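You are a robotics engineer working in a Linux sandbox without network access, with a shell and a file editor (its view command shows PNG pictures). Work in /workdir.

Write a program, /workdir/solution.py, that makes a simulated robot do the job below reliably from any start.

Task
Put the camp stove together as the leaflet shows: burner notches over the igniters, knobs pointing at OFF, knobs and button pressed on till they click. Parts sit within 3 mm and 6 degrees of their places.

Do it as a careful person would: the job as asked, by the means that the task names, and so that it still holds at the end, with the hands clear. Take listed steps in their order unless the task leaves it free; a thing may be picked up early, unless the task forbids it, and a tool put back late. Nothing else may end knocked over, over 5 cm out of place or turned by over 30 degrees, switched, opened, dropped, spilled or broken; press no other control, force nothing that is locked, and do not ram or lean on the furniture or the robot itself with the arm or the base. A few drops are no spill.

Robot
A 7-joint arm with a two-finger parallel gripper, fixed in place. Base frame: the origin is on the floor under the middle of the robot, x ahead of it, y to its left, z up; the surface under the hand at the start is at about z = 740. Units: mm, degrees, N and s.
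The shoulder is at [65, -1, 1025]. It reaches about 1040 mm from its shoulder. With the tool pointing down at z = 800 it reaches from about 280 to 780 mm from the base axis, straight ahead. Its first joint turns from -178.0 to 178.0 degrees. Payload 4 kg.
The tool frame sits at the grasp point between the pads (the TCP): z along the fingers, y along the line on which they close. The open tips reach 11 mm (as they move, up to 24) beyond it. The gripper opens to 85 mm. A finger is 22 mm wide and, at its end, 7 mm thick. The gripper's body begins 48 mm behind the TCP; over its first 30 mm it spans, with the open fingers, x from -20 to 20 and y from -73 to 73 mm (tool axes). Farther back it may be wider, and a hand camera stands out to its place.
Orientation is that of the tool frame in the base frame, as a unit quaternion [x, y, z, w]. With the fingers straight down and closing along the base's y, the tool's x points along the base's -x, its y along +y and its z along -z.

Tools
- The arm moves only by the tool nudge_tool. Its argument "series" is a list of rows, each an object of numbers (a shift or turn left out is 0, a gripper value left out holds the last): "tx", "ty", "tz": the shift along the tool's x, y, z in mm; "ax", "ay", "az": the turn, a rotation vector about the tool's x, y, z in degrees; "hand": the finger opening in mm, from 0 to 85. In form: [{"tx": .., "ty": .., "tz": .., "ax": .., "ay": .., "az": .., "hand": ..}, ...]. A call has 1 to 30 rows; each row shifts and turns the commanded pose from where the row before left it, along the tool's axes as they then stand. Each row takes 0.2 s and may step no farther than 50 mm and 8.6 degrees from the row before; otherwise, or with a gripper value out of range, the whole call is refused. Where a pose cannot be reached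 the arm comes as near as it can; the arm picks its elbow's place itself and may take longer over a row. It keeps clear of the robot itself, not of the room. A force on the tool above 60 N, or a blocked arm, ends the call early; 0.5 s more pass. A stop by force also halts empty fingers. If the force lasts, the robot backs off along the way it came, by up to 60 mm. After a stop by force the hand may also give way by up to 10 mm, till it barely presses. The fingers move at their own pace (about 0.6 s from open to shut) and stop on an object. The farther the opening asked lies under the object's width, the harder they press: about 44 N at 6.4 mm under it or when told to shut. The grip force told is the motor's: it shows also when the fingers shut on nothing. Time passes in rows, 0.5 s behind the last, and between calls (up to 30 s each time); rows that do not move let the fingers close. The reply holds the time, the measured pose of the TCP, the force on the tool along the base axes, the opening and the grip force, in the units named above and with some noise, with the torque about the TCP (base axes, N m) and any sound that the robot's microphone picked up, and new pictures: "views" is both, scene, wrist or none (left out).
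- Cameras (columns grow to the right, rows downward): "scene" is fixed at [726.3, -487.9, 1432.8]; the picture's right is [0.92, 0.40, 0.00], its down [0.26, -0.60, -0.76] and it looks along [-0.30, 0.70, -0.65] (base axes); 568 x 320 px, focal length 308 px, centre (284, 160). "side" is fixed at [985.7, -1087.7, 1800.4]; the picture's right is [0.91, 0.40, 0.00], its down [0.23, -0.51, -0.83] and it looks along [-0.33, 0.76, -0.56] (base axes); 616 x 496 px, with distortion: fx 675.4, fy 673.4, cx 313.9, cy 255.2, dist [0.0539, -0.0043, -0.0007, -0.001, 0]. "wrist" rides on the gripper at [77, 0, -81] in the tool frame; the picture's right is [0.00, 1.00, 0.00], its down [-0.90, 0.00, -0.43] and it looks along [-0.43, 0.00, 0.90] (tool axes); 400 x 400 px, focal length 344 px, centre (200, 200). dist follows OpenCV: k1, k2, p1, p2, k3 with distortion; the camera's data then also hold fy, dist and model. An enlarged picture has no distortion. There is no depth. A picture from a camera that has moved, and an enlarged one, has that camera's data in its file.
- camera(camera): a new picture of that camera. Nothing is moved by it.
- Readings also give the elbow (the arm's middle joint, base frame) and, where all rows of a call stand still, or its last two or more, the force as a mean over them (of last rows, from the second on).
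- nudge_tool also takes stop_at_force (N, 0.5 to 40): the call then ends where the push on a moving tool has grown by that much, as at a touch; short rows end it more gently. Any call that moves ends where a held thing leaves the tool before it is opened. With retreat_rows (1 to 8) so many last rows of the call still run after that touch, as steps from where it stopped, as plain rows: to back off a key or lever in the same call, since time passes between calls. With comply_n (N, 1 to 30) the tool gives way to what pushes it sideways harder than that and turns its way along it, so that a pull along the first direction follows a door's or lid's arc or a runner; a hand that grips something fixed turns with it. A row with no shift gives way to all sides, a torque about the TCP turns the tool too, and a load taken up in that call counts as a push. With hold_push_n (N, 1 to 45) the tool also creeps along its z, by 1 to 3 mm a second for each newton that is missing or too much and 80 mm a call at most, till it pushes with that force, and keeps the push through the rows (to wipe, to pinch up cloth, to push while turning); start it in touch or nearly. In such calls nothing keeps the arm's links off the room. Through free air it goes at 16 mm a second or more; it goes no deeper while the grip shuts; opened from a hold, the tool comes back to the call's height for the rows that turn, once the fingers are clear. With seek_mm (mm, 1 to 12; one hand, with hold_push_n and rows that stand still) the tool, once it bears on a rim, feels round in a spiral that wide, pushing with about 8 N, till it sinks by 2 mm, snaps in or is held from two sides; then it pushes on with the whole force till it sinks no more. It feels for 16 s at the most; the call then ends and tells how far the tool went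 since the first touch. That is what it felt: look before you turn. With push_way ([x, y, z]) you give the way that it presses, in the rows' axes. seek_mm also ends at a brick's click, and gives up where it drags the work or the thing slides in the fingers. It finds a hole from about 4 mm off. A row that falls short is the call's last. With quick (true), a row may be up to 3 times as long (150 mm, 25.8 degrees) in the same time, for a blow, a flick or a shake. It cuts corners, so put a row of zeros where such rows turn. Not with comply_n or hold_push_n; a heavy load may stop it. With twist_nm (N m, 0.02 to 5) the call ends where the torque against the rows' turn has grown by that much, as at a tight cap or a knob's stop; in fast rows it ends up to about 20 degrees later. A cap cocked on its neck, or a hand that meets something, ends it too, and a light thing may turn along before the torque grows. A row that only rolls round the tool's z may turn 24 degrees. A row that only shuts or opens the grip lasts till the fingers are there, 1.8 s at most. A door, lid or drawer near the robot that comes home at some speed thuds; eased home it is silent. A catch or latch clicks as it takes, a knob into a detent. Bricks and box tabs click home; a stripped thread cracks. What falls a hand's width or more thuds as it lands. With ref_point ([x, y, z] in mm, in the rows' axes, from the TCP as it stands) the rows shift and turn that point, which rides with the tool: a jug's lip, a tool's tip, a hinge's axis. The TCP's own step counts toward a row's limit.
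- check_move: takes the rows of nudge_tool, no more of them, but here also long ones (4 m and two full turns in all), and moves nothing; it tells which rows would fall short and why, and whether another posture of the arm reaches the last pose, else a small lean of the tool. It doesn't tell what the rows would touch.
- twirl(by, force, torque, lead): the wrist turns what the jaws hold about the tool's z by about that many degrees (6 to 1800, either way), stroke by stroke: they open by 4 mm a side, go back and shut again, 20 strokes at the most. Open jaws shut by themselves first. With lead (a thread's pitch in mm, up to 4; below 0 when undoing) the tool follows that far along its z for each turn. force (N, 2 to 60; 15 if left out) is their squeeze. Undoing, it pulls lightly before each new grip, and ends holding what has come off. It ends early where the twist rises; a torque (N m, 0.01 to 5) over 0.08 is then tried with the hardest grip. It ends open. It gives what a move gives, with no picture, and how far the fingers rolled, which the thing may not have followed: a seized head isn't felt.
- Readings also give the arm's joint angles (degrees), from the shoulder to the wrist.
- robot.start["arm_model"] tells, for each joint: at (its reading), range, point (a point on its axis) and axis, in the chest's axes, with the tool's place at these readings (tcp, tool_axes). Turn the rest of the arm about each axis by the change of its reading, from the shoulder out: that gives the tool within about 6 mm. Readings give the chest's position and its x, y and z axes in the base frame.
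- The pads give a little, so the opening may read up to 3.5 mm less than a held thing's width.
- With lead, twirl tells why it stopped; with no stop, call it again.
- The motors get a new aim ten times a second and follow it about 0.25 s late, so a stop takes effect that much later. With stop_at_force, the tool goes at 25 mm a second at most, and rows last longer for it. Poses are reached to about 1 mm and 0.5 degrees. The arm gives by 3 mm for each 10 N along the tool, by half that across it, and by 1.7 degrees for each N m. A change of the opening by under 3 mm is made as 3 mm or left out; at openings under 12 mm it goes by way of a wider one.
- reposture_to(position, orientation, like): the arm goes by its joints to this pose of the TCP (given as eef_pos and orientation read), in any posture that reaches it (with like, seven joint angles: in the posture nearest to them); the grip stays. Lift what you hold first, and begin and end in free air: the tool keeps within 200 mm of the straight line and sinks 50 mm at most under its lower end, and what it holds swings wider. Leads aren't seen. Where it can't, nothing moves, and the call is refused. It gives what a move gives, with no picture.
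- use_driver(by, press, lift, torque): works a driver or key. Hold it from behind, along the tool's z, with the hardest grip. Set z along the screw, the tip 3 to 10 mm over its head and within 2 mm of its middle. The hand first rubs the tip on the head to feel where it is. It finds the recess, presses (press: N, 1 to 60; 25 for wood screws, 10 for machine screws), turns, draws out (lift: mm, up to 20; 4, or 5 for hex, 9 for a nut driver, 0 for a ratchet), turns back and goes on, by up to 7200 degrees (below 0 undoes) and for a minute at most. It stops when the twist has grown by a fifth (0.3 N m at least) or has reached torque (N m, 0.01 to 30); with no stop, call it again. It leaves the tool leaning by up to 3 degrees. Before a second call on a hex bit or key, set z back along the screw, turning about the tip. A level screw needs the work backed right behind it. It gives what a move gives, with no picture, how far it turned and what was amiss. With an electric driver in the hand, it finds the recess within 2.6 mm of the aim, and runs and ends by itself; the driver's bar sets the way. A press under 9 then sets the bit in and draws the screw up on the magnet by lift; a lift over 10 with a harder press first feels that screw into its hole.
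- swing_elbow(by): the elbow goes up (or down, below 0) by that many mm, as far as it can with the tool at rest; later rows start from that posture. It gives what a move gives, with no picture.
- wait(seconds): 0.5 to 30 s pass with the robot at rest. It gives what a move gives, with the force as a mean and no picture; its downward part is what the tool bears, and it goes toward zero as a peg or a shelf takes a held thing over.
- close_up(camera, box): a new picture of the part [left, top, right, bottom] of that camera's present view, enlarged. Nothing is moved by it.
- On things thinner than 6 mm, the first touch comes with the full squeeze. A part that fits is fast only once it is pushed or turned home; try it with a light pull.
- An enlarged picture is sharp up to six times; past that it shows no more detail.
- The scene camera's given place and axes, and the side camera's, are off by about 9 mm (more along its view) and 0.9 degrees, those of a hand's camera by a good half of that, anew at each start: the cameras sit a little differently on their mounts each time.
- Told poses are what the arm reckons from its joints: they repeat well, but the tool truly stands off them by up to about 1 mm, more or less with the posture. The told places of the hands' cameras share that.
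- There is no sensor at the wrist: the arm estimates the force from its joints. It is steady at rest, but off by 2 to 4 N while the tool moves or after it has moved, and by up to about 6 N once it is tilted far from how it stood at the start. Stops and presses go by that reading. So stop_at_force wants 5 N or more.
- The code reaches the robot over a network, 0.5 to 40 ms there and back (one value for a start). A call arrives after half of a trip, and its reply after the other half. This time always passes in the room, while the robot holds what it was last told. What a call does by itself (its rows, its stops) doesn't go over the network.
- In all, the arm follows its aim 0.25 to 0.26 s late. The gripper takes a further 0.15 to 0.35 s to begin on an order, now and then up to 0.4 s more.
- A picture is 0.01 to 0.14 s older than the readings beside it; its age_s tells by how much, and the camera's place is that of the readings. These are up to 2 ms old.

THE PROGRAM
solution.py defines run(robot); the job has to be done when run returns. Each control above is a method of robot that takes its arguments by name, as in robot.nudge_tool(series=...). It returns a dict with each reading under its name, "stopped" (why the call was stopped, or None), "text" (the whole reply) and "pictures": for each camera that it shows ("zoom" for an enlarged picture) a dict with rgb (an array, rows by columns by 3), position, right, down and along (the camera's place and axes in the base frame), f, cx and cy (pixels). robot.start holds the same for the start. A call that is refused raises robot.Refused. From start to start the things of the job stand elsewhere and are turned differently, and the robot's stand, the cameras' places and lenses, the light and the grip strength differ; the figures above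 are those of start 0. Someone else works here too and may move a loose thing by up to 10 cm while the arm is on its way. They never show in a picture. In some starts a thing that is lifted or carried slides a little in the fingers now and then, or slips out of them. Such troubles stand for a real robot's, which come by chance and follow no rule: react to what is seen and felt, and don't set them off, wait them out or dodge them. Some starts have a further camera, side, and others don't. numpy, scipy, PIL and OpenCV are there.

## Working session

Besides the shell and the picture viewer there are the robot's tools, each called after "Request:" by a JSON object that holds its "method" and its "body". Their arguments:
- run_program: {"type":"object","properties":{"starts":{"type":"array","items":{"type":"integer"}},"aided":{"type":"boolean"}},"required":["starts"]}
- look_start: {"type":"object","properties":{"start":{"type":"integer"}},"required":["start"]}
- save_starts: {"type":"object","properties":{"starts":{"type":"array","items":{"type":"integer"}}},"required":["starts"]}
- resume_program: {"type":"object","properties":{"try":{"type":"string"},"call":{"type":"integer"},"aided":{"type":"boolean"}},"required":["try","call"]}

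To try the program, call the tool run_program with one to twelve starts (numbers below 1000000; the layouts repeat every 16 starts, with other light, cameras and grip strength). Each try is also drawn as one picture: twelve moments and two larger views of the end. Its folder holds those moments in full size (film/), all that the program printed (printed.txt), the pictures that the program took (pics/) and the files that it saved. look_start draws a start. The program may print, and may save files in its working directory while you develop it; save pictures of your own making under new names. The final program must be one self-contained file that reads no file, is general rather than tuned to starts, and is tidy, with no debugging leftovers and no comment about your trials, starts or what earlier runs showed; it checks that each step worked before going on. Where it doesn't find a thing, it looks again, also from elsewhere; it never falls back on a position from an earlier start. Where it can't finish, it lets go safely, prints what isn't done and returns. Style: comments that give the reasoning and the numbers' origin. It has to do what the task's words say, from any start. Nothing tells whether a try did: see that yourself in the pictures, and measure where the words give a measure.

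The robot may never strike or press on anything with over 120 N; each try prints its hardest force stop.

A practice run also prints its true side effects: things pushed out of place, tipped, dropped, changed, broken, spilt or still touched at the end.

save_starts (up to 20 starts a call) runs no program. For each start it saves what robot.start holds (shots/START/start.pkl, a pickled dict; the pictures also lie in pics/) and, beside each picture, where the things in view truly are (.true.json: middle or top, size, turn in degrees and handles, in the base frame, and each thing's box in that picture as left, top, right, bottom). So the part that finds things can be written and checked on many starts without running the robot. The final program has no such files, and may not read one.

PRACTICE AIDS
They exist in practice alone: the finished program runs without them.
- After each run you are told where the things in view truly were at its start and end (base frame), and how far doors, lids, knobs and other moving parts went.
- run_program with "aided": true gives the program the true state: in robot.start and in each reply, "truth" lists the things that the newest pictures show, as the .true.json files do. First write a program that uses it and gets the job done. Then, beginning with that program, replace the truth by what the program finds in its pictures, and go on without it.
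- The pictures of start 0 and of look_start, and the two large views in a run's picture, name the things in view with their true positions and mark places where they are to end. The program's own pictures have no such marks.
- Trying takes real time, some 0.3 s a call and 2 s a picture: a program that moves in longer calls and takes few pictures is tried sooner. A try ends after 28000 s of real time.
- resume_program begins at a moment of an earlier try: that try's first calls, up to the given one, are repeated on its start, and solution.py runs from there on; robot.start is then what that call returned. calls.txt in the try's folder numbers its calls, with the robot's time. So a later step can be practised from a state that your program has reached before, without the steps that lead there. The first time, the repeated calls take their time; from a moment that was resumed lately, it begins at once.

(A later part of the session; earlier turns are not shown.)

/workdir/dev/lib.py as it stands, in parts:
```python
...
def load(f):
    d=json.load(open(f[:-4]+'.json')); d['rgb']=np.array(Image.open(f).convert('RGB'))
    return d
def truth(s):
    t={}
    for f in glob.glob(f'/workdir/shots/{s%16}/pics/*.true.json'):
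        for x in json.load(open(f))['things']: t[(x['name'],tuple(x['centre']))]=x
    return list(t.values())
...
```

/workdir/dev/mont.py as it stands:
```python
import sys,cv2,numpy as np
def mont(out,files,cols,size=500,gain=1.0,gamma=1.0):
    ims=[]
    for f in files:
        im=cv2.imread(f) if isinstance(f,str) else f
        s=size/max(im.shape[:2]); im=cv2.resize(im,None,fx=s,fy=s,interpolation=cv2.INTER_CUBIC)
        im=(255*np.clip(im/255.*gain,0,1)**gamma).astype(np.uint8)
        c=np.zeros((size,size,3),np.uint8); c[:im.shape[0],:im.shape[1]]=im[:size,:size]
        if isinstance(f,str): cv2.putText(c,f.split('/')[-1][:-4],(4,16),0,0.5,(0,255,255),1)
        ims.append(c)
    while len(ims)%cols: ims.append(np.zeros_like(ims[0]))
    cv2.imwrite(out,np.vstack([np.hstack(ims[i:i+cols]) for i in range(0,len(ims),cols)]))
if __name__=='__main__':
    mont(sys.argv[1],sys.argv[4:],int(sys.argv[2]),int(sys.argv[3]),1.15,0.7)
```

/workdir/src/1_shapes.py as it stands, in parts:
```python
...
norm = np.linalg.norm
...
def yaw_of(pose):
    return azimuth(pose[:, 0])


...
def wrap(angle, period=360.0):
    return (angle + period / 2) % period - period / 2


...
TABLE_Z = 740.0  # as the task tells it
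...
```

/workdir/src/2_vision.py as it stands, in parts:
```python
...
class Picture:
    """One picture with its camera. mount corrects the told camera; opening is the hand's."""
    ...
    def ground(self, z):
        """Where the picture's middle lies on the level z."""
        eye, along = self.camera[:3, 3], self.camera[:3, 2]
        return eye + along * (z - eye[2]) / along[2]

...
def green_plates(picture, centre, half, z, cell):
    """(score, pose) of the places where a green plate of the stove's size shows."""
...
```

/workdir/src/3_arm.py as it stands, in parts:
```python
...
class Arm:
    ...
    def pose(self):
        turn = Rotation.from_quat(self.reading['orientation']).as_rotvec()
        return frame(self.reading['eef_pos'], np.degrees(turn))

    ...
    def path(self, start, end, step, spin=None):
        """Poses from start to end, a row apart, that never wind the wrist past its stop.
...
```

Request:
{"method": "run_program", "body": {"starts": [160,161,162,163,164,165,166,167,168,169,170,171]}}

```text
start 160: the program ran to its end; ended at 507 s after 346 calls; force stops 0; side effects: none; picture: runs/031_start160/film.png
truly, at the start (base frame, mm): camp stove middle [468.0, 401.0, 782.0], turned -43.0 degrees; large drip bowl middle [-22.0, 587.0, 753.0], turned -127.0 degrees; large burner head middle [122.0, 431.0, 750.0], turned 39.0 degrees; large flame cap middle [181.0, 358.0, 746.0], turned -8.0 degrees; pan support middle [276.0, 686.0, 761.0], turned 38.0 degrees; small drip bowl middle [629.0, -50.0, 753.0], turned -90.0 degrees; small burner head middle [343.0, 195.0, 750.0], turned -105.0 degrees; small flame cap middle [461.0, 94.0, 746.0], turned -56.0 degrees; pan support middle [746.0, 202.0, 761.0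], turned -33.0 degrees; stove knob middle [193.0, 547.0, 754.0], turned -177.0 degrees; stove knob middle [596.0, 88.0, 754.0], turned -132.0 degrees; igniter button middle [831.0, 45.0, 749.0], turned 158.0 degrees
truly, at the end (base frame, mm): camp stove middle [468.0, 401.0, 782.0], turned -43.0 degrees; large drip bowl middle [412.0, 491.0, 807.0], turned -126.0 degrees; large burner head middle [412.0, 492.0, 820.0], turned -43.0 degrees; large flame cap middle [412.0, 493.0, 830.0], turned -6.0 degrees; pan support middle [412.0, 491.0, 831.0], turned 46.0 degrees; small drip bowl middle [562.0, 349.0, 807.0], turned -87.0 degrees; small burner head middle [562.0, 350.0, 820.0], turned -43.0 degrees; small flame cap middle [562.0, 349.0, 830.0], turned -54.0 degrees; pan support middle [562.0, 349.0, 831.0], turned -44.0 degrees; stove knob middle [320.0, 395.0, 827.0], turned -42.0 degrees; stove knob middle [470.0, 253.0, 827.0], turned -45.0 degrees; igniter button middle [395.0, 324.0, 822.0], turned 158.0 degrees
The stove is put together.

start 161: the program ran to its end; ended at 541 s after 353 calls; force stops 0; side effects: none; picture: runs/031_start161/film.png
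truly, at the start (base frame, mm): camp stove middle [410.0, 497.0, 782.0], turned -47.0 degrees; large drip bowl middle [-117.0, 651.0, 753.0], turned -137.0 degrees; large burner head middle [166.0, 426.0, 750.0], turned -163.0 degrees; large flame cap middle [45.0, 500.0, 746.0], turned 110.0 degrees; pan support middle [147.0, 761.0, 761.0], turned -57.0 degrees; small drip bowl middle [508.0, 54.0, 753.0], turned -86.0 degrees; small burner head middle [737.0, 66.0, 750.0], turned -19.0 degrees; small flame cap middle [410.0, 224.0, 746.0], turned 147.0 degrees; pan support middle [704.0, 271.0, 761.0], turned -35.0 degrees; stove knob middle [37.0, 644.0, 754.0], turned 68.0 degrees; stove knob middle [521.0, 213.0, 754.0], turned 148.0 degrees; igniter button middle [614.0, -30.0, 749.0], turned -1.0 degrees
truly, at the end (base frame, mm): camp stove middle [410.0, 497.0, 782.0], turned -47.0 degrees; large drip bowl middle [359.0, 592.0, 807.0], turned -141.0 degrees; large burner head middle [358.0, 591.0, 820.0], turned -48.0 degrees; large flame cap middle [359.0, 592.0, 830.0], turned 109.0 degrees; pan support middle [359.0, 591.0, 831.0], turned -47.0 degrees; small drip bowl middle [499.0, 441.0, 807.0], turned -87.0 degrees; small burner head middle [499.0, 440.0, 820.0], turned -47.0 degrees; small flame cap middle [500.0, 440.0, 830.0], turned 145.0 degrees; pan support middle [500.0, 440.0, 831.0], turned -47.0 degrees; stove knob middle [261.0, 500.0, 827.0], turned -46.0 degrees; stove knob middle [402.0, 349.0, 827.0], turned -49.0 degrees; igniter button middle [332.0, 425.0, 822.0], turned -4.0 degrees
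large flame cap, try 1: a move was stopped: stopped in row 19: the arm was blocked (arm near the robot's body); the commanded pose is now the measured one
The stove is put together.

start 162: the program ran to its end; ended at 548 s after 367 calls; force stops 0; side effects: none; picture: runs/031_start162/film.png
truly, at the start (base frame, mm): camp stove middle [435.0, 445.0, 782.0], turned -50.0 degrees; large drip bowl middle [-51.0, 625.0, 753.0], turned 152.0 degrees; large burner head middle [91.0, 451.0, 750.0], turned 36.0 degrees; large flame cap middle [185.0, 577.0, 746.0], turned -42.0 degrees; pan support middle [164.0, 777.0, 761.0], turned 49.0 degrees; small drip bowl middle [597.0, -17.0, 753.0], turned -49.0 degrees; small burner head middle [433.0, 146.0, 750.0], turned -17.0 degrees; small flame cap middle [320.0, 228.0, 746.0], turned 180.0 degrees; pan support middle [754.0, 206.0, 761.0], turned 21.0 degrees; stove knob middle [93.0, 556.0, 754.0], turned -13.0 degrees; stove knob middle [679.0, 44.0, 754.0], turned -44.0 degrees; igniter button middle [720.0, -29.0, 749.0], turned 48.0 degrees
truly, at the end (base frame, mm): camp stove middle [435.0, 445.0, 782.0], turned -50.0 degrees; large drip bowl middle [389.0, 542.0, 807.0], turned 147.0 degrees; large burner head middle [389.0, 542.0, 820.0], turned -50.0 degrees; large flame cap middle [389.0, 542.0, 830.0], turned -46.0 degrees; pan support middle [388.0, 541.0, 831.0], turned 40.0 degrees; small drip bowl middle [522.0, 384.0, 807.0], turned -53.0 degrees; small burner head middle [521.0, 384.0, 820.0], turned -50.0 degrees; small flame cap middle [521.0, 384.0, 830.0], turned 175.0 degrees; pan support middle [521.0, 384.0, 831.0], turned 40.0 degrees; stove knob middle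 [287.0, 456.0, 827.0], turned -51.0 degrees; stove knob middle [419.0, 298.0, 827.0], turned -51.0 degrees; igniter button middle [353.0, 377.0, 822.0], turned 44.0 degrees
large drip bowl, try 1: it was no longer where it had been seen
knob, try 1: a move was stopped: stopped in row 3: the held thing left the tool; the commanded pose is now the measured one
The stove is put together.

start 163: the program ran to its end; ended at 506 s after 349 calls; force stops 0; side effects: none; picture: runs/031_start163/film.png
truly, at the start (base frame, mm): camp stove middle [494.0, 423.0, 782.0], turned -45.0 degrees; large drip bowl middle [55.0, 620.0, 753.0], turned 8.0 degrees; large burner head middle [195.0, 401.0, 750.0], turned -29.0 degrees; large flame cap middle [167.0, 518.0, 746.0], turned -57.0 degrees; pan support middle [321.0, 724.0, 761.0], turned 152.0 degrees; small drip bowl middle [626.0, 16.0, 753.0], turned 52.0 degrees; small burner head middle [523.0, 84.0, 750.0], turned 115.0 degrees; small flame cap middle [286.0, 353.0, 746.0], turned 167.0 degrees; pan support middle [781.0, 237.0, 761.0], turned -33.0 degrees; stove knob middle [254.0, 548.0, 754.0], turned -56.0 degrees; stove knob middle [632.0, 177.0, 754.0], turned -87.0 degrees; igniter button middle [823.0, -12.0, 749.0], turned 117.0 degrees
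truly, at the end (base frame, mm): camp stove middle [494.0, 423.0, 782.0], turned -45.0 degrees; large drip bowl middle [440.0, 515.0, 807.0], turned 8.0 degrees; large burner head middle [440.0, 516.0, 820.0], turned -45.0 degrees; large flame cap middle [440.0, 515.0, 830.0], turned -57.0 degrees; pan support middle [440.0, 516.0, 831.0], turned 135.0 degrees; small drip bowl middle [586.0, 369.0, 807.0], turned 50.0 degrees; small burner head middle [585.0, 369.0, 820.0], turned -44.0 degrees; small flame cap middle [586.0, 369.0, 830.0], turned 167.0 degrees; pan support middle [586.0, 369.0, 831.0], turned -45.0 degrees; stove knob middle [346.0, 421.0, 827.0], turned -45.0 degrees; stove knob middle [491.0, 275.0, 827.0], turned -44.0 degrees; igniter button middle [419.0, 348.0, 822.0], turned 117.0 degrees
The stove is put together.

start 164: the program ran to its end; ended at 1675 s after 768 calls; force stops 1, the hardest at 62 N; side effects: none; picture: runs/031_start164/film.png
truly, at the start (base frame, mm): camp stove middle [600.0, 427.0, 782.0], turned -39.0 degrees; large drip bowl middle [93.0, 614.0, 753.0], turned 134.0 degrees; large burner head middle [291.0, 366.0, 750.0], turned 136.0 degrees; large flame cap middle [266.0, 581.0, 746.0], turned 74.0 degrees; pan support middle [340.0, 737.0, 761.0], turned -48.0 degrees; small drip bowl middle [682.0, 0.0, 753.0], turned 133.0 degrees; small burner head middle [537.0, 91.0, 750.0], turned 23.0 degrees; small flame cap middle [444.0, 237.0, 746.0], turned 116.0 degrees; pan support middle [881.0, 202.0, 761.0], turned 136.0 degrees; stove knob middle [195.0, 690.0, 754.0], turned 108.0 degrees; stove knob middle [753.0, 99.0, 754.0], turned -86.0 degrees; igniter button middle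 [808.0, -52.0, 749.0], turned -59.0 degrees
truly, at the end (base frame, mm): camp stove middle [600.0, 427.0, 782.0], turned -39.0 degrees; large drip bowl middle [535.0, 513.0, 807.0], turned 141.0 degrees; large burner head middle [537.0, 512.0, 820.0], turned -39.0 degrees; large flame cap middle [537.0, 513.0, 830.0], turned 81.0 degrees; pan support middle [340.0, 737.0, 761.0], turned -48.0 degrees; small drip bowl middle [819.0, 305.0, 797.0], turned 43.0 degrees; small burner head middle [718.0, 363.0, 808.0], turned -138.0 degrees; small flame cap middle [724.0, 356.0, 808.0], turned 42.0 degrees; pan support middle [882.0, 202.0, 761.0], turned 136.0 degrees; stove knob middle [195.0, 690.0, 754.0], turned 108.0 degrees; stove knob middle [753.0, 99.0, 754.0], turned -86.0 degrees; igniter button middle [808.0, -52.0, 749.0], turned -59.0 degrees; press leaflet middle [955.0, 475.0, 873.0], turned 135.0 degrees
small flame cap, try 1: a move was stopped: stopped in row 9: the held thing left the tool; the commanded pose is now the measured one
small flame cap, try 2: it was not seen in its place
small flame cap, try 3: it was no longer where it had been seen
small flame cap, try 4: it was not found on the table or the stove
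small flame cap, try 5: it was no longer where it had been seen
small flame cap, try 6: a move was stopped: stopped in row 2: the force on the tool passed its limit at 62 N (the readings are from after the stop); the commanded pose is now the measured one
small flame cap, try 7: the hand could not get at it
small flame cap, try 8: the arm fell short of a pose
small flame cap, try 9: it was not found on the table or the stove
small flame cap, try 10: it was not found on the table or the stove
small flame cap, try 11: the hand could not get at it
small flame cap, try 12: the hand could not get at it
Given up: small flame cap, after 12 tries.
Not put on: small flame cap, pan support, pan support, knob, knob, igniter button.

start 165: the program ran to its end; ended at 101 s after 56 calls; force stops 0; side effects: none; picture: runs/031_start165/film.png
truly, at the start (base frame, mm): camp stove middle [542.0, -53.0, 782.0], turned -89.0 degrees; large drip bowl middle [412.0, 435.0, 753.0], turned 3.0 degrees; large burner head middle [368.0, 231.0, 750.0], turned -106.0 degrees; large flame cap middle [343.0, 64.0, 746.0], turned 100.0 degrees; pan support middle [628.0, 293.0, 761.0], turned -109.0 degrees; small drip bowl middle [355.0, -496.0, 753.0], turned -115.0 degrees; small burner head middle [340.0, -151.0, 750.0], turned -30.0 degrees; small flame cap middle [334.0, -65.0, 746.0], turned 19.0 degrees; pan support middle [616.0, -430.0, 761.0], turned -83.0 degrees; stove knob middle [474.0, 223.0, 754.0], turned -51.0 degrees; stove knob middle [452.0, -345.0, 754.0], turned -127.0 degrees; igniter button middle [489.0, -490.0, 749.0], turned -177.0 degrees
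truly, at the end (base frame, mm): camp stove middle [542.0, -53.0, 782.0], turned -89.0 degrees; large drip bowl middle [412.0, 435.0, 753.0], turned 3.0 degrees; large burner head middle [368.0, 231.0, 750.0], turned -106.0 degrees; large flame cap middle [343.0, 64.0, 746.0], turned 100.0 degrees; pan support middle [628.0, 293.0, 761.0], turned -109.0 degrees; small drip bowl middle [355.0, -496.0, 753.0], turned -115.0 degrees; small burner head middle [340.0, -151.0, 750.0], turned -30.0 degrees; small flame cap middle [334.0, -65.0, 746.0], turned 19.0 degrees; pan support middle [616.0, -430.0, 761.0], turned -83.0 degrees; stove knob middle [474.0, 223.0, 754.0], turned -51.0 degrees; stove knob middle [452.0, -345.0, 754.0], turned -127.0 degrees; igniter button middle [489.0, -490.0, 749.0], turned -177.0 degrees
finding the stove, try 1: the stove was not found
finding the stove, try 2: the stove was not found
finding the stove, try 3: the stove was not found
Given up: finding the stove, after 3 tries.
Not put on: large drip bowl, small drip bowl, large burner head, small burner head, large flame cap, small flame cap, pan support, pan support, knob, knob, igniter button.

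start 166: the program ran to its end; ended at 516 s after 353 calls; force stops 0; side effects: none; picture: runs/031_start166/film.png
truly, at the start (base frame, mm): camp stove middle [537.0, 358.0, 782.0], turned -45.0 degrees; large drip bowl middle [63.0, 484.0, 753.0], turned -136.0 degrees; large burner head middle [306.0, 278.0, 750.0], turned 107.0 degrees; large flame cap middle [166.0, 588.0, 746.0], turned 54.0 degrees; pan support middle [295.0, 681.0, 761.0], turned 42.0 degrees; small drip bowl middle [621.0, -17.0, 753.0], turned 141.0 degrees; small burner head middle [451.0, 176.0, 750.0], turned 156.0 degrees; small flame cap middle [499.0, 121.0, 746.0], turned -159.0 degrees; pan support middle [903.0, 60.0, 761.0], turned -47.0 degrees; stove knob middle [254.0, 439.0, 754.0], turned 132.0 degrees; stove knob middle [759.0, 102.0, 754.0], turned 115.0 degrees; igniter button middle [774.0, 10.0, 749.0], turned -152.0 degrees
truly, at the end (base frame, mm): camp stove middle [537.0, 358.0, 782.0], turned -45.0 degrees; large drip bowl middle [482.0, 449.0, 807.0], turned -137.0 degrees; large burner head middle [482.0, 450.0, 820.0], turned -45.0 degrees; large flame cap middle [482.0, 450.0, 830.0], turned 54.0 degrees; pan support middle [483.0, 450.0, 831.0], turned 45.0 degrees; small drip bowl middle [629.0, 304.0, 807.0], turned 141.0 degrees; small burner head middle [629.0, 305.0, 820.0], turned -45.0 degrees; small flame cap middle [629.0, 304.0, 830.0], turned -159.0 degrees; pan support middle [629.0, 304.0, 831.0], turned -45.0 degrees; stove knob middle [389.0, 355.0, 827.0], turned -43.0 degrees; stove knob middle [535.0, 210.0, 827.0], turned -42.0 degrees; igniter button middle [462.0, 282.0, 822.0], turned -151.0 degrees
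The stove is put together.

start 167: the program ran to its end; ended at 687 s after 439 calls; force stops 0; side effects: none; picture: runs/031_start167/film.png
truly, at the start (base frame, mm): camp stove middle [490.0, 491.0, 782.0], turned -46.0 degrees; large drip bowl middle [76.0, 679.0, 753.0], turned -41.0 degrees; large burner head middle [152.0, 499.0, 750.0], turned 156.0 degrees; large flame cap middle [260.0, 375.0, 746.0], turned 24.0 degrees; pan support middle [276.0, 761.0, 761.0], turned -54.0 degrees; small drip bowl middle [580.0, 57.0, 753.0], turned -25.0 degrees; small burner head middle [494.0, 140.0, 750.0], turned 85.0 degrees; small flame cap middle [391.0, 283.0, 746.0], turned -100.0 degrees; pan support middle [791.0, 260.0, 761.0], turned -54.0 degrees; stove knob middle [209.0, 602.0, 754.0], turned 117.0 degrees; stove knob middle [604.0, 193.0, 754.0], turned -111.0 degrees; igniter button middle [834.0, 98.0, 749.0], turned 37.0 degrees
truly, at the end (base frame, mm): camp stove middle [490.0, 491.0, 782.0], turned -46.0 degrees; large drip bowl middle [437.0, 583.0, 807.0], turned -42.0 degrees; large burner head middle [438.0, 583.0, 820.0], turned -46.0 degrees; large flame cap middle [438.0, 583.0, 830.0], turned 69.0 degrees; pan support middle [438.0, 582.0, 831.0], turned -46.0 degrees; small drip bowl middle [580.0, 436.0, 807.0], turned -25.0 degrees; small burner head middle [581.0, 436.0, 820.0], turned -46.0 degrees; small flame cap middle [581.0, 436.0, 830.0], turned -101.0 degrees; pan support middle [581.0, 436.0, 831.0], turned -46.0 degrees; stove knob middle [342.0, 490.0, 827.0], turned -44.0 degrees; stove knob middle [485.0, 343.0, 827.0], turned -44.0 degrees; igniter button middle [414.0, 417.0,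 822.0], turned 35.0 degrees
large burner head, try 1: a move was stopped: stopped in row 7: the held thing left the tool; the commanded pose is now the measured one
small burner head, try 1: a move was stopped: stopped in row 5: the held thing left the tool; the commanded pose is now the measured one
knob, try 1: a move was stopped: stopped in row 7: the held thing left the tool; the commanded pose is now the measured one
The stove is put together.

start 168: the program ran to its end; ended at 525 s after 364 calls; force stops 0; side effects: none; picture: runs/031_start168/film.png
truly, at the start (base frame, mm): camp stove middle [529.0, 464.0, 782.0], turned 132.0 degrees; large drip bowl middle [57.0, 682.0, 753.0], turned -148.0 degrees; large burner head middle [211.0, 476.0, 750.0], turned -71.0 degrees; large flame cap middle [273.0, 580.0, 746.0], turned -49.0 degrees; pan support middle [289.0, 787.0, 761.0], turned 43.0 degrees; small drip bowl middle [757.0, -4.0, 753.0], turned -132.0 degrees; small burner head middle [343.0, 321.0, 750.0], turned 179.0 degrees; small flame cap middle [427.0, 252.0, 746.0], turned 29.0 degrees; pan support middle [877.0, 213.0, 761.0], turned 51.0 degrees; stove knob middle [200.0, 628.0, 754.0], turned 2.0 degrees; stove knob middle [662.0, 184.0, 754.0], turned 58.0 degrees; igniter button middle [684.0, 61.0, 749.0], turned 118.0 degrees
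truly, at the end (base frame, mm): camp stove middle [529.0, 464.0, 782.0], turned 132.0 degrees; large drip bowl middle [580.0, 370.0, 807.0], turned -165.0 degrees; large burner head middle [579.0, 370.0, 820.0], turned 132.0 degrees; large flame cap middle [579.0, 371.0, 830.0], turned -51.0 degrees; pan support middle [441.0, 522.0, 831.0], turned 42.0 degrees; small drip bowl middle [441.0, 522.0, 807.0], turned -135.0 degrees; small burner head middle [440.0, 522.0, 820.0], turned 132.0 degrees; small flame cap middle [441.0, 522.0, 830.0], turned 26.0 degrees; pan support middle [579.0, 370.0, 831.0], turned 42.0 degrees; stove knob middle [539.0, 612.0, 827.0], turned 131.0 degrees; stove knob middle [677.0, 460.0, 827.0], turned 133.0 degrees; igniter button middle [608.0, 536.0, 822.0], turned 115.0 degrees; stove leaflet middle [553.0, 884.0, 873.0], turned -38.0 degrees; press leaflet middle [920.0, 510.0, 873.0], turned 135.0 degrees
small burner head, try 1: it was no longer where it had been seen
The stove is put together.

start 169: the program ran to its end; ended at 498 s after 344 calls; force stops 0; side effects: none; picture: runs/031_start169/film.png
truly, at the start (base frame, mm): camp stove middle [565.0, 425.0, 782.0], turned -43.0 degrees; large drip bowl middle [46.0, 622.0, 753.0], turned 133.0 degrees; large burner head middle [233.0, 498.0, 750.0], turned 1.0 degrees; large flame cap middle [307.0, 567.0, 746.0], turned -74.0 degrees; pan support middle [387.0, 731.0, 761.0], turned -58.0 degrees; small drip bowl middle [728.0, 11.0, 753.0], turned -47.0 degrees; small burner head middle [364.0, 339.0, 750.0], turned -45.0 degrees; small flame cap middle [891.0, 33.0, 746.0], turned -94.0 degrees; pan support middle [913.0, 219.0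, 761.0], turned 140.0 degrees; stove knob middle [176.0, 645.0, 754.0], turned -30.0 degrees; stove knob middle [686.0, 183.0, 754.0], turned 45.0 degrees; igniter button middle [686.0, 101.0, 749.0], turned -62.0 degrees
truly, at the end (base frame, mm): camp stove middle [565.0, 425.0, 782.0], turned -43.0 degrees; large drip bowl middle [508.0, 515.0, 807.0], turned 135.0 degrees; large burner head middle [509.0, 516.0, 820.0], turned -43.0 degrees; large flame cap middle [509.0, 515.0, 830.0], turned -72.0 degrees; pan support middle [508.0, 515.0, 831.0], turned -43.0 degrees; small drip bowl middle [658.0, 374.0, 807.0], turned -45.0 degrees; small burner head middle [658.0, 374.0, 820.0], turned -43.0 degrees; small flame cap middle [658.0, 374.0, 830.0], turned -93.0 degrees; pan support middle [658.0, 374.0, 831.0], turned 137.0 degrees; stove knob middle [417.0, 419.0, 827.0], turned -43.0 degrees; stove knob middle [567.0, 277.0, 827.0], turned -43.0 degrees; igniter button middle [492.0, 348.0, 822.0], turned -60.0 degrees
The stove is put together.

start 170: the program ran to its end; ended at 520 s after 358 calls; force stops 0; side effects: none; picture: runs/031_start170/film.png
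truly, at the start (base frame, mm): camp stove middle [547.0, 345.0, 782.0], turned -43.0 degrees; large drip bowl middle [40.0, 511.0, 753.0], turned 5.0 degrees; large burner head middle [138.0, 344.0, 750.0], turned 93.0 degrees; large flame cap middle [214.0, 440.0, 746.0], turned -15.0 degrees; pan support middle [292.0, 676.0, 761.0], turned -57.0 degrees; small drip bowl middle [675.0, -106.0, 753.0], turned -32.0 degrees; small burner head middle [549.0, 7.0, 750.0], turned -115.0 degrees; small flame cap middle [460.0, 141.0, 746.0], turned 35.0 degrees; pan support middle [826.0, 125.0, 761.0], turned -40.0 degrees; stove knob middle [204.0, 554.0, 754.0], turned -16.0 degrees; stove knob middle [711.0, 41.0, 754.0], turned -104.0 degrees; igniter button middle [851.0, -80.0, 749.0], turned 83.0 degrees
truly, at the end (base frame, mm): camp stove middle [547.0, 345.0, 782.0], turned -43.0 degrees; large drip bowl middle [490.0, 435.0, 807.0], turned 6.0 degrees; large burner head middle [490.0, 435.0, 820.0], turned -43.0 degrees; large flame cap middle [490.0, 435.0, 830.0], turned -13.0 degrees; pan support middle [490.0, 435.0, 831.0], turned -43.0 degrees; small drip bowl middle [641.0, 295.0, 807.0], turned -31.0 degrees; small burner head middle [641.0, 294.0, 820.0], turned -43.0 degrees; small flame cap middle [641.0, 294.0, 830.0], turned 82.0 degrees; pan support middle [641.0, 294.0, 831.0], turned -43.0 degrees; stove knob middle [399.0, 338.0, 827.0], turned -43.0 degrees; stove knob middle [550.0, 197.0, 827.0], turned -45.0 degrees; igniter button middle [475.0, 268.0, 822.0], turned 70.0 degrees
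knob, try 1: a move was stopped: stopped in row 4: the held thing left the tool; the commanded pose is now the measured one
The stove is put together.

start 171: the program ran to its end; ended at 539 s after 367 calls; force stops 0; side effects: none; picture: runs/031_start171/film.png
truly, at the start (base frame, mm): camp stove middle [471.0, 556.0, 782.0], turned -43.0 degrees; large drip bowl middle [-28.0, 724.0, 753.0], turned 8.0 degrees; large burner head middle [238.0, 490.0, 750.0], turned 68.0 degrees; large flame cap middle [145.0, 578.0, 746.0], turned -64.0 degrees; pan support middle [245.0, 856.0, 761.0], turned 62.0 degrees; small drip bowl middle [608.0, 81.0, 753.0], turned -46.0 degrees; small burner head middle [284.0, 363.0, 750.0], turned -44.0 degrees; small flame cap middle [435.0, 248.0, 746.0], turned 58.0 degrees; pan support middle [752.0, 294.0, 761.0], turned -30.0 degrees; stove knob middle [207.0, 677.0, 754.0], turned 15.0 degrees; stove knob middle [495.0, 218.0, 754.0], turned -146.0 degrees; igniter button middle [736.0, 107.0, 749.0], turned -112.0 degrees
truly, at the end (base frame, mm): camp stove middle [471.0, 556.0, 782.0], turned -43.0 degrees; large drip bowl middle [414.0, 647.0, 807.0], turned 7.0 degrees; large burner head middle [415.0, 646.0, 820.0], turned -44.0 degrees; large flame cap middle [415.0, 647.0, 830.0], turned -62.0 degrees; pan support middle [414.0, 646.0, 831.0], turned 47.0 degrees; small drip bowl middle [563.0, 505.0, 807.0], turned -44.0 degrees; small burner head middle [564.0, 505.0, 820.0], turned -43.0 degrees; small flame cap middle [564.0, 506.0, 830.0], turned -1.0 degrees; pan support middle [564.0, 506.0, 831.0], turned -43.0 degrees; stove knob middle [323.0, 549.0, 827.0], turned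 -43.0 degrees; stove knob middle [473.0, 408.0, 827.0], turned -43.0 degrees; igniter button middle [398.0, 479.0, 822.0], turned -110.0 degrees
small drip bowl, try 1: it was no longer where it had been seen
The stove is put together.
```

```bash
cd /workdir && ls runs/031_start165/pics | head -20; cat runs/031_start165/log.txt | cut -c1-200 | head -20; python dev/mont.py /tmp/m.png 4 400 $(ls runs/031_start165/pics/*.png | head -8)
```

```text
000_scene.json
000_scene.png
000_side.json
000_side.png
000_wrist.json
000_wrist.png
004_scene.json
004_scene.png
005_wrist.json
005_wrist.png
006_side.json
006_side.png
008_wrist.json
008_wrist.png
011_scene.json
011_scene.png
012_wrist.json
012_wrist.png
013_side.json
013_side.png
      nudge t=14.1 {} pos=[442.9, -121.9, 1090.6] F=[-2.2, -1.6, -0.4] w=85.2 gf=0.1 stopped=None [] 
      fit 1 fit_stove q=0.16 n=1110 (0.11 0.14 0.16 0.11 0.14) spread=[0.26 0.42 0.6  0.34 0.28 0.14]
      fit 2 fit_stove q=0.15 n=886 (0.14 0.11 0.15 0.11 0.14) spread=[0.38 0.47 0.86 0.38 0.36 0.22]
      fit 3 fit_stove q=0.15 n=1151 (0.15 0.11 0.15 0.10 0.13) spread=[0.24 0.45 0.62 0.36 0.29 0.12]
      fit 4 fit_stove q=0.15 n=1102 (0.11 0.11 0.15 0.10 0.10) spread=[0.27 0.45 0.59 0.35 0.29 0.15]
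      fit 5 fit_stove q=0.17 n=880 (0.12 0.13 0.17 0.11 0.14) spread=[0.4  0.49 0.9  0.37 0.36 0.22]
      fit 6 fit_stove q=0.16 n=1152 (0.16 0.12 0.16 0.10 0.13) spread=[0.25 0.45 0.63 0.35 0.27 0.13]
      fit 7 fit_stove q=0.14 n=1105 (0.11 0.11 0.14 0.11 0.14) spread=[0.26 0.47 0.62 0.36 0.32 0.15]
      fit 8 fit_stove q=0.15 n=886 (0.15 0.11 0.15 0.12 0.14) spread=[0.46 0.53 1.06 0.4  0.41 0.25]
      fit 9 fit_stove q=0.16 n=1150 (0.16 0.11 0.14 0.09 0.13) spread=[0.25 0.46 0.63 0.36 0.29 0.13]
  !! prepare t=96.5: finding the stove, after 3 tries
  empty_hand t=96.5 
cpu 33.833327608
```

View /tmp/m.png

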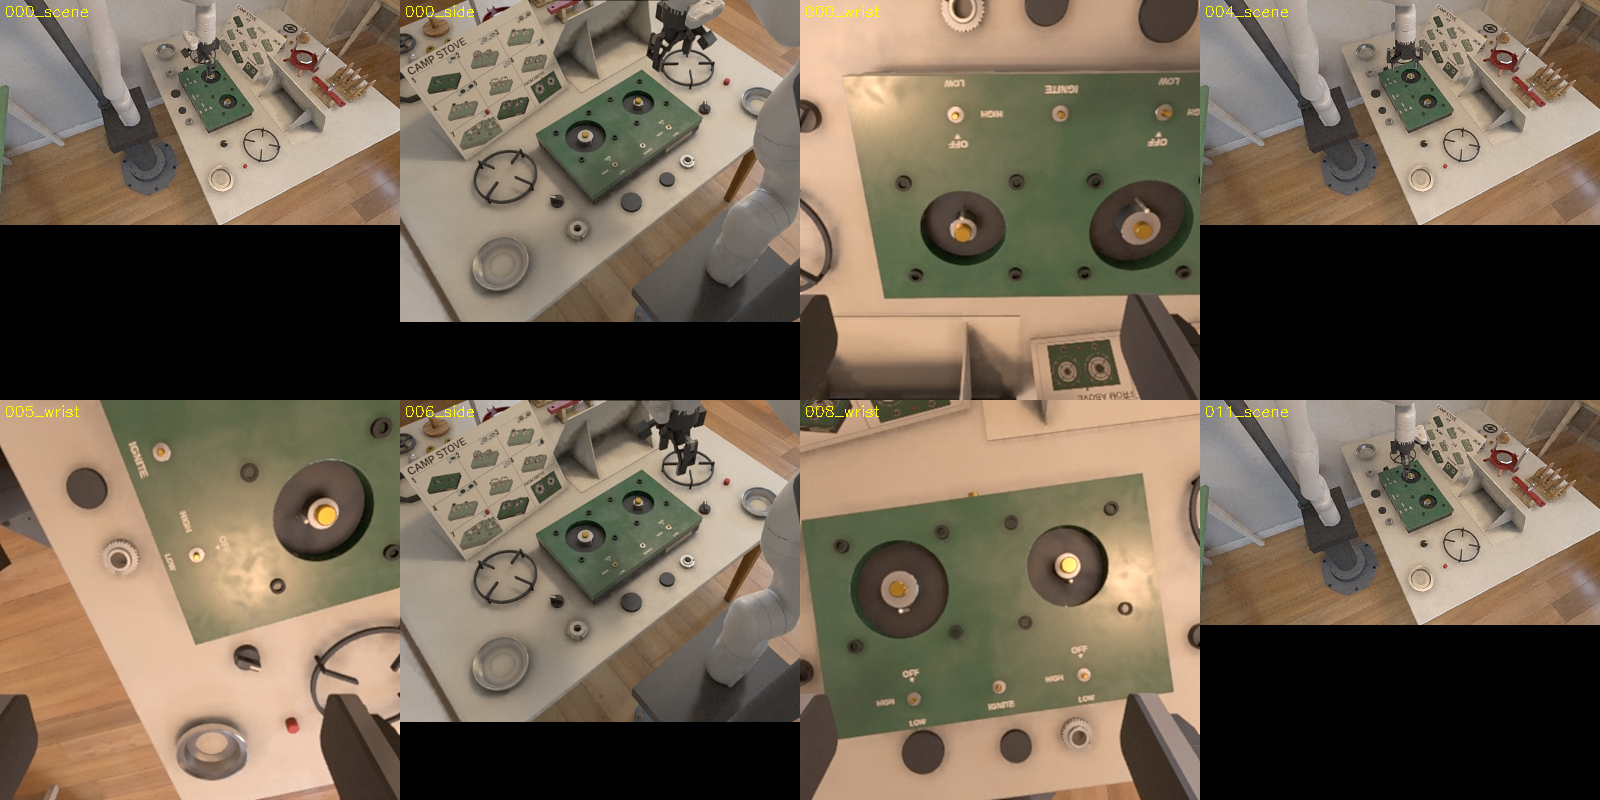

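```bash
cd /workdir && cat > dev/green.py <<'E'
import sys; sys.path.insert(0,'/workdir/dev')
from lib import *
np.set_printoptions(precision=1,suppress=True,linewidth=200)
def stove_truth(s):
    t=[x for x in truth(s) if x['name']=='camp stove'][0]; return np.array(t['centre'][:2]),t['yaw']
def err(pose,s):
    c,y=stove_truth(s); return norm(pose[:2,3]-c),abs(wrap(yaw_of(pose)-y,180))
seen=set(); rows=[]
for d in sorted(glob.glob('/workdir/runs/0[1-9]*_start*'),reverse=True):
    s=int(d.split('start')[1])
    if s in seen or int(d.split('/')[-1][:3])<17: continue
    w=sorted(glob.glob(d+'/pics/*_wrist.png'))
    if len(w)<3: continue
    seen.add(s)
    p=Picture(load(w[2]),opening=85)
    pl=green_plates(p,p.ground(TABLE_Z),420,TABLE_Z,5)
    rows.append((err(pl[0][1],s) if pl else (999,99),s,pl[0][0] if pl else 0))
print('below: ',' '.join('%d:%.0f/%.0f(%.2f)'%(s,*e,q) for e,s,q in sorted(rows,reverse=True)[:14]),len(rows))
rows=[]
for d in glob.glob('/workdir/shots/*')+glob.glob('/workdir/runs/03[1-9]_start*'):
    s=int(d.split('start')[-1].split('/')[-1]); pl=[]
    for f in glob.glob(d+'/pics/000_*.png'):
        pl+=[x for x in green_plates(Picture(load(f)),(0,0),1000,TABLE_Z,10) if x[1][0,3]>210 and norm(x[1][:2,3])<900]
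    b=max(pl,key=lambda x:x[0]); rows.append((err(b[1],s),s,b[0]))
print('afar: ',' '.join('%d:%.0f/%.0f(%.2f)'%(s,*e,q) for e,s,q in sorted(rows,reverse=True)[:12]),len(rows),'least',min(r[2] for r in rows))
E
python dev/green.py
```

```text
below:  165:108/89(0.29) 13:64/3(0.37) 29:17/0(0.62) 40:15/0(0.51) 30:15/0(0.58) 171:13/2(0.50) 24:13/0(0.59) 166:13/0(0.40) 25:12/2(0.52) 167:11/1(0.48) 27:11/2(0.61) 160:11/2(0.56) 10:10/1(0.55) 0:10/1(0.55) 36
afar:  167:72/1(0.83) 2:65/2(0.76) 134:62/0(0.81) 114:57/1(0.77) 147:53/0(0.82) 144:51/1(0.80) 7:51/1(0.71) 101:49/2(0.77) 164:48/0(0.77) 138:47/2(0.77) 8:46/0(0.79) 163:43/0(0.81) 88 least 0.695916
```

```bash
cd /workdir && awk '/===== small flame cap/{c++} c>=1' runs/031_start164/log.txt | grep -v "stops so far', 1)] $" | cut -c1-230 | head -90; grep -B8 -A8 "near the robot" runs/031_start161/log.txt | cut -c1-250 | head -30
```

```text
  locate t=257.0 ===== small flame cap [443.86 237.04 740.  ] [0.   0.   0.01]
      fit 46 inspect q=0.98 n=228 (0.98 0.98) spread=[0.01 0.01 0.01 0.01 0.01 5.  ]
  inspect t=263.9 True [443.94 237.21 740.  ] [ 0.    0.   -0.02]
      nudge t=266.7 {'stop_at_force': 8} pos=[441.7, 239.5, 765.2] F=[0.6, 0.5, 0.3] w=59.2 gf=0.0 stopped=None [] 
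      nudge t=268.3 {} pos=[441.5, 239.3, 765.1] F=[0.6, 0.2, 0.3] w=45.0 gf=28.7 stopped=None [] 
  take t=268.3 tilt 16 q=[56.4, 43.4, 20.0, 108.4, 5.1, 29.2, -91.1]
      nudge t=272.4 {} pos=[654.4, 377.2, 879.4] F=[0.2, -0.4, -0.7] w=34.1 gf=0.0 stopped=stopped in row 9: the held thing left the tool; the commanded pose is now the measured one [('stopped in row 9', 'the held thing left the t
  !! carry_over t=272.4: a move was stopped: stopped in row 9: the held thing left the tool; the commanded pose is now the measured one
  !! put_on t=272.4: a move was stopped: stopped in row 9: the held thing left the tool; the commanded pose is now the measured one
      nudge t=274.9 {} pos=[654.4, 377.1, 879.7] F=[0.3, -0.7, -0.8] w=53.3 gf=0.0 stopped=None [] 
  release t=276.4 
  empty_hand t=276.4 
      strays [[619. 343. 775.]]
      fit 47 views q=0.97 n=218 (0.97 0.97 0.96 0.96 0.95 0.97 0.97 0.97 0.45 0.67) spread=[inf inf inf inf inf inf]
  triangulate t=289.0 True [624.78 348.13 814.31] [8.26 4.38 0.28]
  recover t=289.0 small flame cap [624.78 348.13 814.31] [8.26 4.38 0.28] tilt 9 from [657.61 377.66 860.11]
  locate t=289.0 ===== small flame cap [624.78 348.13 814.31] [8.26 4.38 0.28]
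      fit 48 inspect q=0.84 n=230 (0.84 0.84) spread=[0.01 0.01 0.01 0.01 0.01 1.09]
  inspect t=300.0 True [624.67 347.55 814.31] [8.26 4.37 0.14]
      nudge t=302.8 {'stop_at_force': 8} pos=[627.5, 341.1, 839.0] F=[0.0, 0.0, 1.0] w=59.2 gf=0.0 stopped=None [] 
      nudge t=308.8 {} pos=[628.9, 342.7, 839.6] F=[2.5, 1.3, 2.0] w=46.5 gf=28.6 stopped=None [] 
  take t=308.8 tilt 25 q=[9.0, 66.9, -34.9, 44.3, 6.7, 75.4, 93.4]
  carry_over t=312.9 q=[22.3, 52.0, -10.6, 58.7, 2.6, 54.6, 22.4]
      fit 49 measure_held q=0.97 n=222 (0.96 0.46 0.97 0.97 0.97 0.97 0.96 0.97) spread=[0.07 0.12 0.06 0.79 0.12 2.73]
  measure_held t=312.9 change [0.92 0.13 0.83] [0.3  0.27 0.08] F=[-0.7, 0.2, -2.5] w=46.5
      fit 50 fit_stove q=0.79 n=218 (0.72 0.79 0.78 0.78 0.78) spread=[0.08 0.08 0.14 0.05 0.07 0.03]
  carry_over t=314.4 q=[25.0, 58.0, -9.8, 45.3, 2.8, 62.3, 21.2]
      fit 51 measure_held q=0.98 n=221 (0.98 0.98 0.97 0.97 0.98 0.98 0.97 0.98) spread=[0.07 0.06 0.06 0.79 0.12 2.75]
  measure_held t=315.6 change [-0.11  0.01  0.01] [-0.03 -0.26 -0.02] F=[0.0, -0.5, -2.3] w=46.5
      nudge t=316.7 {'stop_at_force': 8} pos=[696.5, 379.8, 860.9] F=[0.4, -0.1, -1.0] w=46.5 gf=28.4 stopped=None [] 
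      nudge t=318.9 {'stop_at_force': 8} pos=[695.7, 381.7, 852.6] F=[0.7, 2.2, 2.5] w=45.9 gf=29.1 stopped=stopped in row 7: the force on the tool changed by as much as was asked; the commanded pose now lies on the ro [('stopped 
      fit 52 measure_held q=0.95 n=225 (0.94 0.94 0.95 0.95 0.94 0.94 0.94 0.94) spread=[0.07 0.07 0.06 0.8  0.14 2.75]
  measure_held t=318.9 change [-0.25 -0.08  0.86] [ 1.95 -0.03  1.14] F=[0.7, 2.2, 2.5] w=45.9
  is_down t=318.9 True part in goal [-1.32  0.49  1.33] [-1.2   1.85 -0.65]
      nudge t=320.7 {} pos=[695.2, 379.3, 852.0] F=[2.2, -1.2, 0.9] w=53.6 gf=1.5 stopped=None [] 
  release t=322.2 
  put_on t=322.2 stove change [-0.27  0.35 -0.24] [0.08 0.09 0.02]
      nudge t=325.1 {} pos=[675.3, 357.6, 980.6] F=[1.1, 0.8, 1.7] w=85.2 gf=0.1 stopped=None [] 
      fit 53 fit_stove q=0.83 n=442 (0.79 0.82 0.83 0.83 0.83) spread=[0.1  0.1  0.16 0.08 0.08 0.03]
      fit 54 verify q=0.15 n=193 (0.15) spread=[0.21 0.22 0.74 1.38 1.23 5.  ]
      fit 55 views q=0.37 n=84 (0.16 0.00 0.00 0.00 0.00 0.37 0.00 0.00 0.00 0.00) spread=[inf inf inf inf inf inf]
  triangulate t=339.7 False [696.97 383.51 824.39] [  0.     0.06 -68.61]
  !! verify t=339.7: it was not seen in its place
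  empty_hand t=339.7 
      strays [[771. 279. 775.]
 [770. 302. 775.]]
      fit 56 views q=0.42 n=169 (0.22 0.16 0.16 0.17 0.42 0.10 0.09 0.11 0.10 0.00) spread=[inf inf inf inf inf inf]
  triangulate t=376.6 False [771.57 292.16 753.38] [-61.52  49.54  88.4 ]
      fit 57 views q=0.37 n=99 (0.30 0.00 0.00 0.33 0.00 0.00 0.37 0.28 0.00 0.00) spread=[inf inf inf inf inf inf]
  triangulate t=400.2 False [696.94 383.01 799.45] [  18.64 -178.34   -7.28]
      fit 58 views q=0.69 n=216 (0.16 0.68 0.48 0.68 0.68 0.18 0.68 0.68 0.69 0.55) spread=[inf inf inf inf inf inf]
  triangulate t=414.1 False [753.75 310.29 850.85] [ 29.47 147.65 -34.25]
      strays [[771. 280. 775.]
 [772. 303. 775.]
 [865. 286. 775.]]
      fit 59 views q=0.76 n=211 (0.28 0.74 0.67 0.65 0.59 0.27 0.76 0.66 0.53 0.60) spread=[inf inf inf inf inf inf]
  triangulate t=434.5 True [758.3  302.19 837.41] [ 19.57  93.56 -41.09]
  recover t=434.5 small flame cap [758.3  302.19 837.41] [ 19.57  93.56 -41.09] tilt 93 from [696.97 383.51 829.89]
  locate t=434.5 ===== small flame cap [758.3  302.19 837.41] [ 19.57  93.56 -41.09]
      fit 60 inspect q=0.15 n=215 (0.13 0.13 0.15 0.15) spread=[0.09 0.08 0.01 0.01 0.01 0.48]
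  inspect t=445.4 False [758.3  302.19 837.41] [ 19.57  93.56 -41.09]
  !! take t=445.4: it was no longer where it had been seen
  empty_hand t=445.4 
      strays [[763. 296. 775.]]
      fit 61 views q=0.70 n=216 (0.68 0.69 0.59 0.36 0.68 0.69 0.68 0.70 0.55 0.65) spread=[inf inf inf inf inf inf]
  triangulate t=458.5 False [762.4  298.54 856.57] [ -35.43 -169.83   -1.14]
      fit 62 views q=0.69 n=215 (0.69 0.69 0.67 0.36 0.43 0.69 0.69 0.66 0.41 0.64) spread=[inf inf inf inf inf inf]
  triangulate t=470.9 False [762.08 298.61 856.35] [-10.89 177.48  -4.52]
      strays [[771. 280. 775.]
 [772. 303. 775.]
 [863. 284. 775.]]
      fit 63 views q=0.69 n=208 (0.17 0.69 0.68 0.57 0.57 0.18 0.68 0.68 0.68 0.64) spread=[inf inf inf inf inf inf]
  triangulate t=489.6 False [753.55 310.88 851.74] [ 65.48 130.57 -24.45]
      fit 64 views q=0.68 n=210 (0.16 0.51 0.67 0.68 0.65 0.09 0.68 0.67 0.68 0.57) spread=[inf inf inf inf inf inf]
  triangulate t=500.6 False [753.9  310.46 854.84] [ 11.06 179.15  -0.95]
      nudge t=510.6 {} pos=[847.8, 272.4, 913.2] F=[1.0, -0.1, -0.4] w=85.2 gf=0.2 stopped=None [] 
      fit 65 views q=0.68 n=39 (0.26 0.66 0.39 0.64 0.28 0.26 0.41 0.68 0.42 0.37) spread=[inf inf inf inf inf inf]
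  triangulate t=511.5 False [879.33 278.12 754.43] [-79.31  78.49  59.91]
      strays []
      strays []
      strays [[757.  93. 775.]]
      fit 66 views q=0.47 n=166 (0.46 0.39 0.37 0.47 0.41 0.42 0.16 0.31 0.41 0.41) spread=[inf inf inf inf inf inf]
  triangulate t=535.7 False [743.96 108.84 683.8 ] [ -2.68  11.42 147.54]
      strays [[682. 663. 775.]
 [632. 395. 775.]]
      strays []
      strays [[204. 691. 775.]
 [480. 545. 775.]]
      fit 67 views q=0.39 n=123 (0.18 0.30 0.30 0.39 0.32 0.34 0.29 0.28 0.26 0.33) spread=[inf inf inf inf inf inf]
  triangulate t=573.7 False [188.72 693.71 722.31] [  14.85    3.61 -119.44]
  put_on t=233.0 stove change [-1.43  0.8   0.7 ] [-0.01  0.12  0.18]
      fit 35 fit_stove q=0.78 n=432 (0.74 0.77 0.77 0.78 0.78) spread=[0.1  0.11 0.18 0.08 0.08 0.04]
      fit 36 verify q=0.90 n=213 (0.90) spread=[0.24 0.13 0.19 0.42 0.75 0.21]
  verify t=237.2 [-0.12 -0.68  1.98] [-2.61 -0.62  2.31] stove change [ 1.35 -0.42 -0.55] [ 0.01 -0.04 -0.17]
  empty_hand t=237.2 
      fit 37 inspect q=0.92 n=195 (0.92 0.92) spread=[0.02 0.02 0.01 0.01 0.01 5.  ]
  inspect t=240.6 True [ 45.22 500.86 740.  ] [-0.   -0.    0.03]
  locate t=240.6 ===== large flame cap [ 45.22 500.86 740.  ] [-0.   -0.    0.03]
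      nudge t=248.1 {} pos=[54.9, 502.7, 930.8] F=[0.6, 0.3, 0.7] w=73.2 gf=0.1 stopped=stopped in row 19: the arm was blocked (arm near the robot's body); the commanded pose is now the measured one [('stops so far', 1), ('stopped in row 19', "the ar
        move travel 57 miss [ 13.24  -1.83 -15.71] [ 13.19   4.9  -66.58]
  !! take t=248.1: a move was stopped: stopped in row 19: the arm was blocked (arm near the robot's body); the commanded pose is now the measured one
  empty_hand t=248.1 
      nudge t=250.9 {} pos=[25.4, 475.2, 960.1] F=[-0.5, -0.5, 0.1] w=85.1 gf=0.1 stopped=None [('stops so far', 1)] 
      fit 38 inspect q=0.95 n=195 (0.95 0.95) spread=[0.01 0.01 0.01 0.01 0.01 5.  ]
  inspect t=250.9 True [ 43.66 500.03 740.  ] [-0.   -0.   -0.01]
  locate t=250.9 ===== large flame cap [ 43.66 500.03 740.  ] [-0.   -0.   -0.01]
      nudge t=256.2 {} pos=[42.5, 500.2, 912.8] F=[-0.1, -0.8, 0.7] w=73.2 gf=0.0 stopped=None [('stops so far', 1)] 
      nudge t=257.7 {} pos=[41.4, 500.3, 801.7] F=[0.5, -1.0, 1.7] w=73.2 gf=0.1 stopped=None [('stops so far', 1)] 
      fit 39 inspect q=0.71 n=227 (0.71 0.71) spread=[0.02 0.02 0.01 0.01 0.01 5.  ]
```

```bash
cd /workdir/runs/031_start164 && python ../../dev/mont.py /tmp/m.png 4 400 fit_047*.jpg fit_048*.jpg fit_049*.jpg fit_050*.jpg fit_051*.jpg fit_052*.jpg fit_053*.jpg fit_054*.jpg; grep -n "" calls.txt | sed -n 195,215p | cut -c1-200
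```

```text
195:195 319.0 s close_up
196:196 320.7 s nudge_tool
197:197 322.2 s nudge_tool
198:198 323.9 s nudge_tool
199:199 325.1 s nudge_tool
200:200 325.1 s camera
201:201 325.3 s close_up
202:202 331.1 s nudge_tool
203:203 331.2 s close_up
204:204 337.8 s nudge_tool
205:205 339.7 s nudge_tool
206:206 339.7 s close_up
207:207 350.0 s nudge_tool
208:208 350.1 s camera
209:209 350.4 s close_up
210:210 353.1 s close_up
211:211 355.6 s close_up
212:212 364.5 s nudge_tool
213:213 366.1 s nudge_tool
214:214 366.2 s close_up
215:215 367.2 s nudge_tool
```

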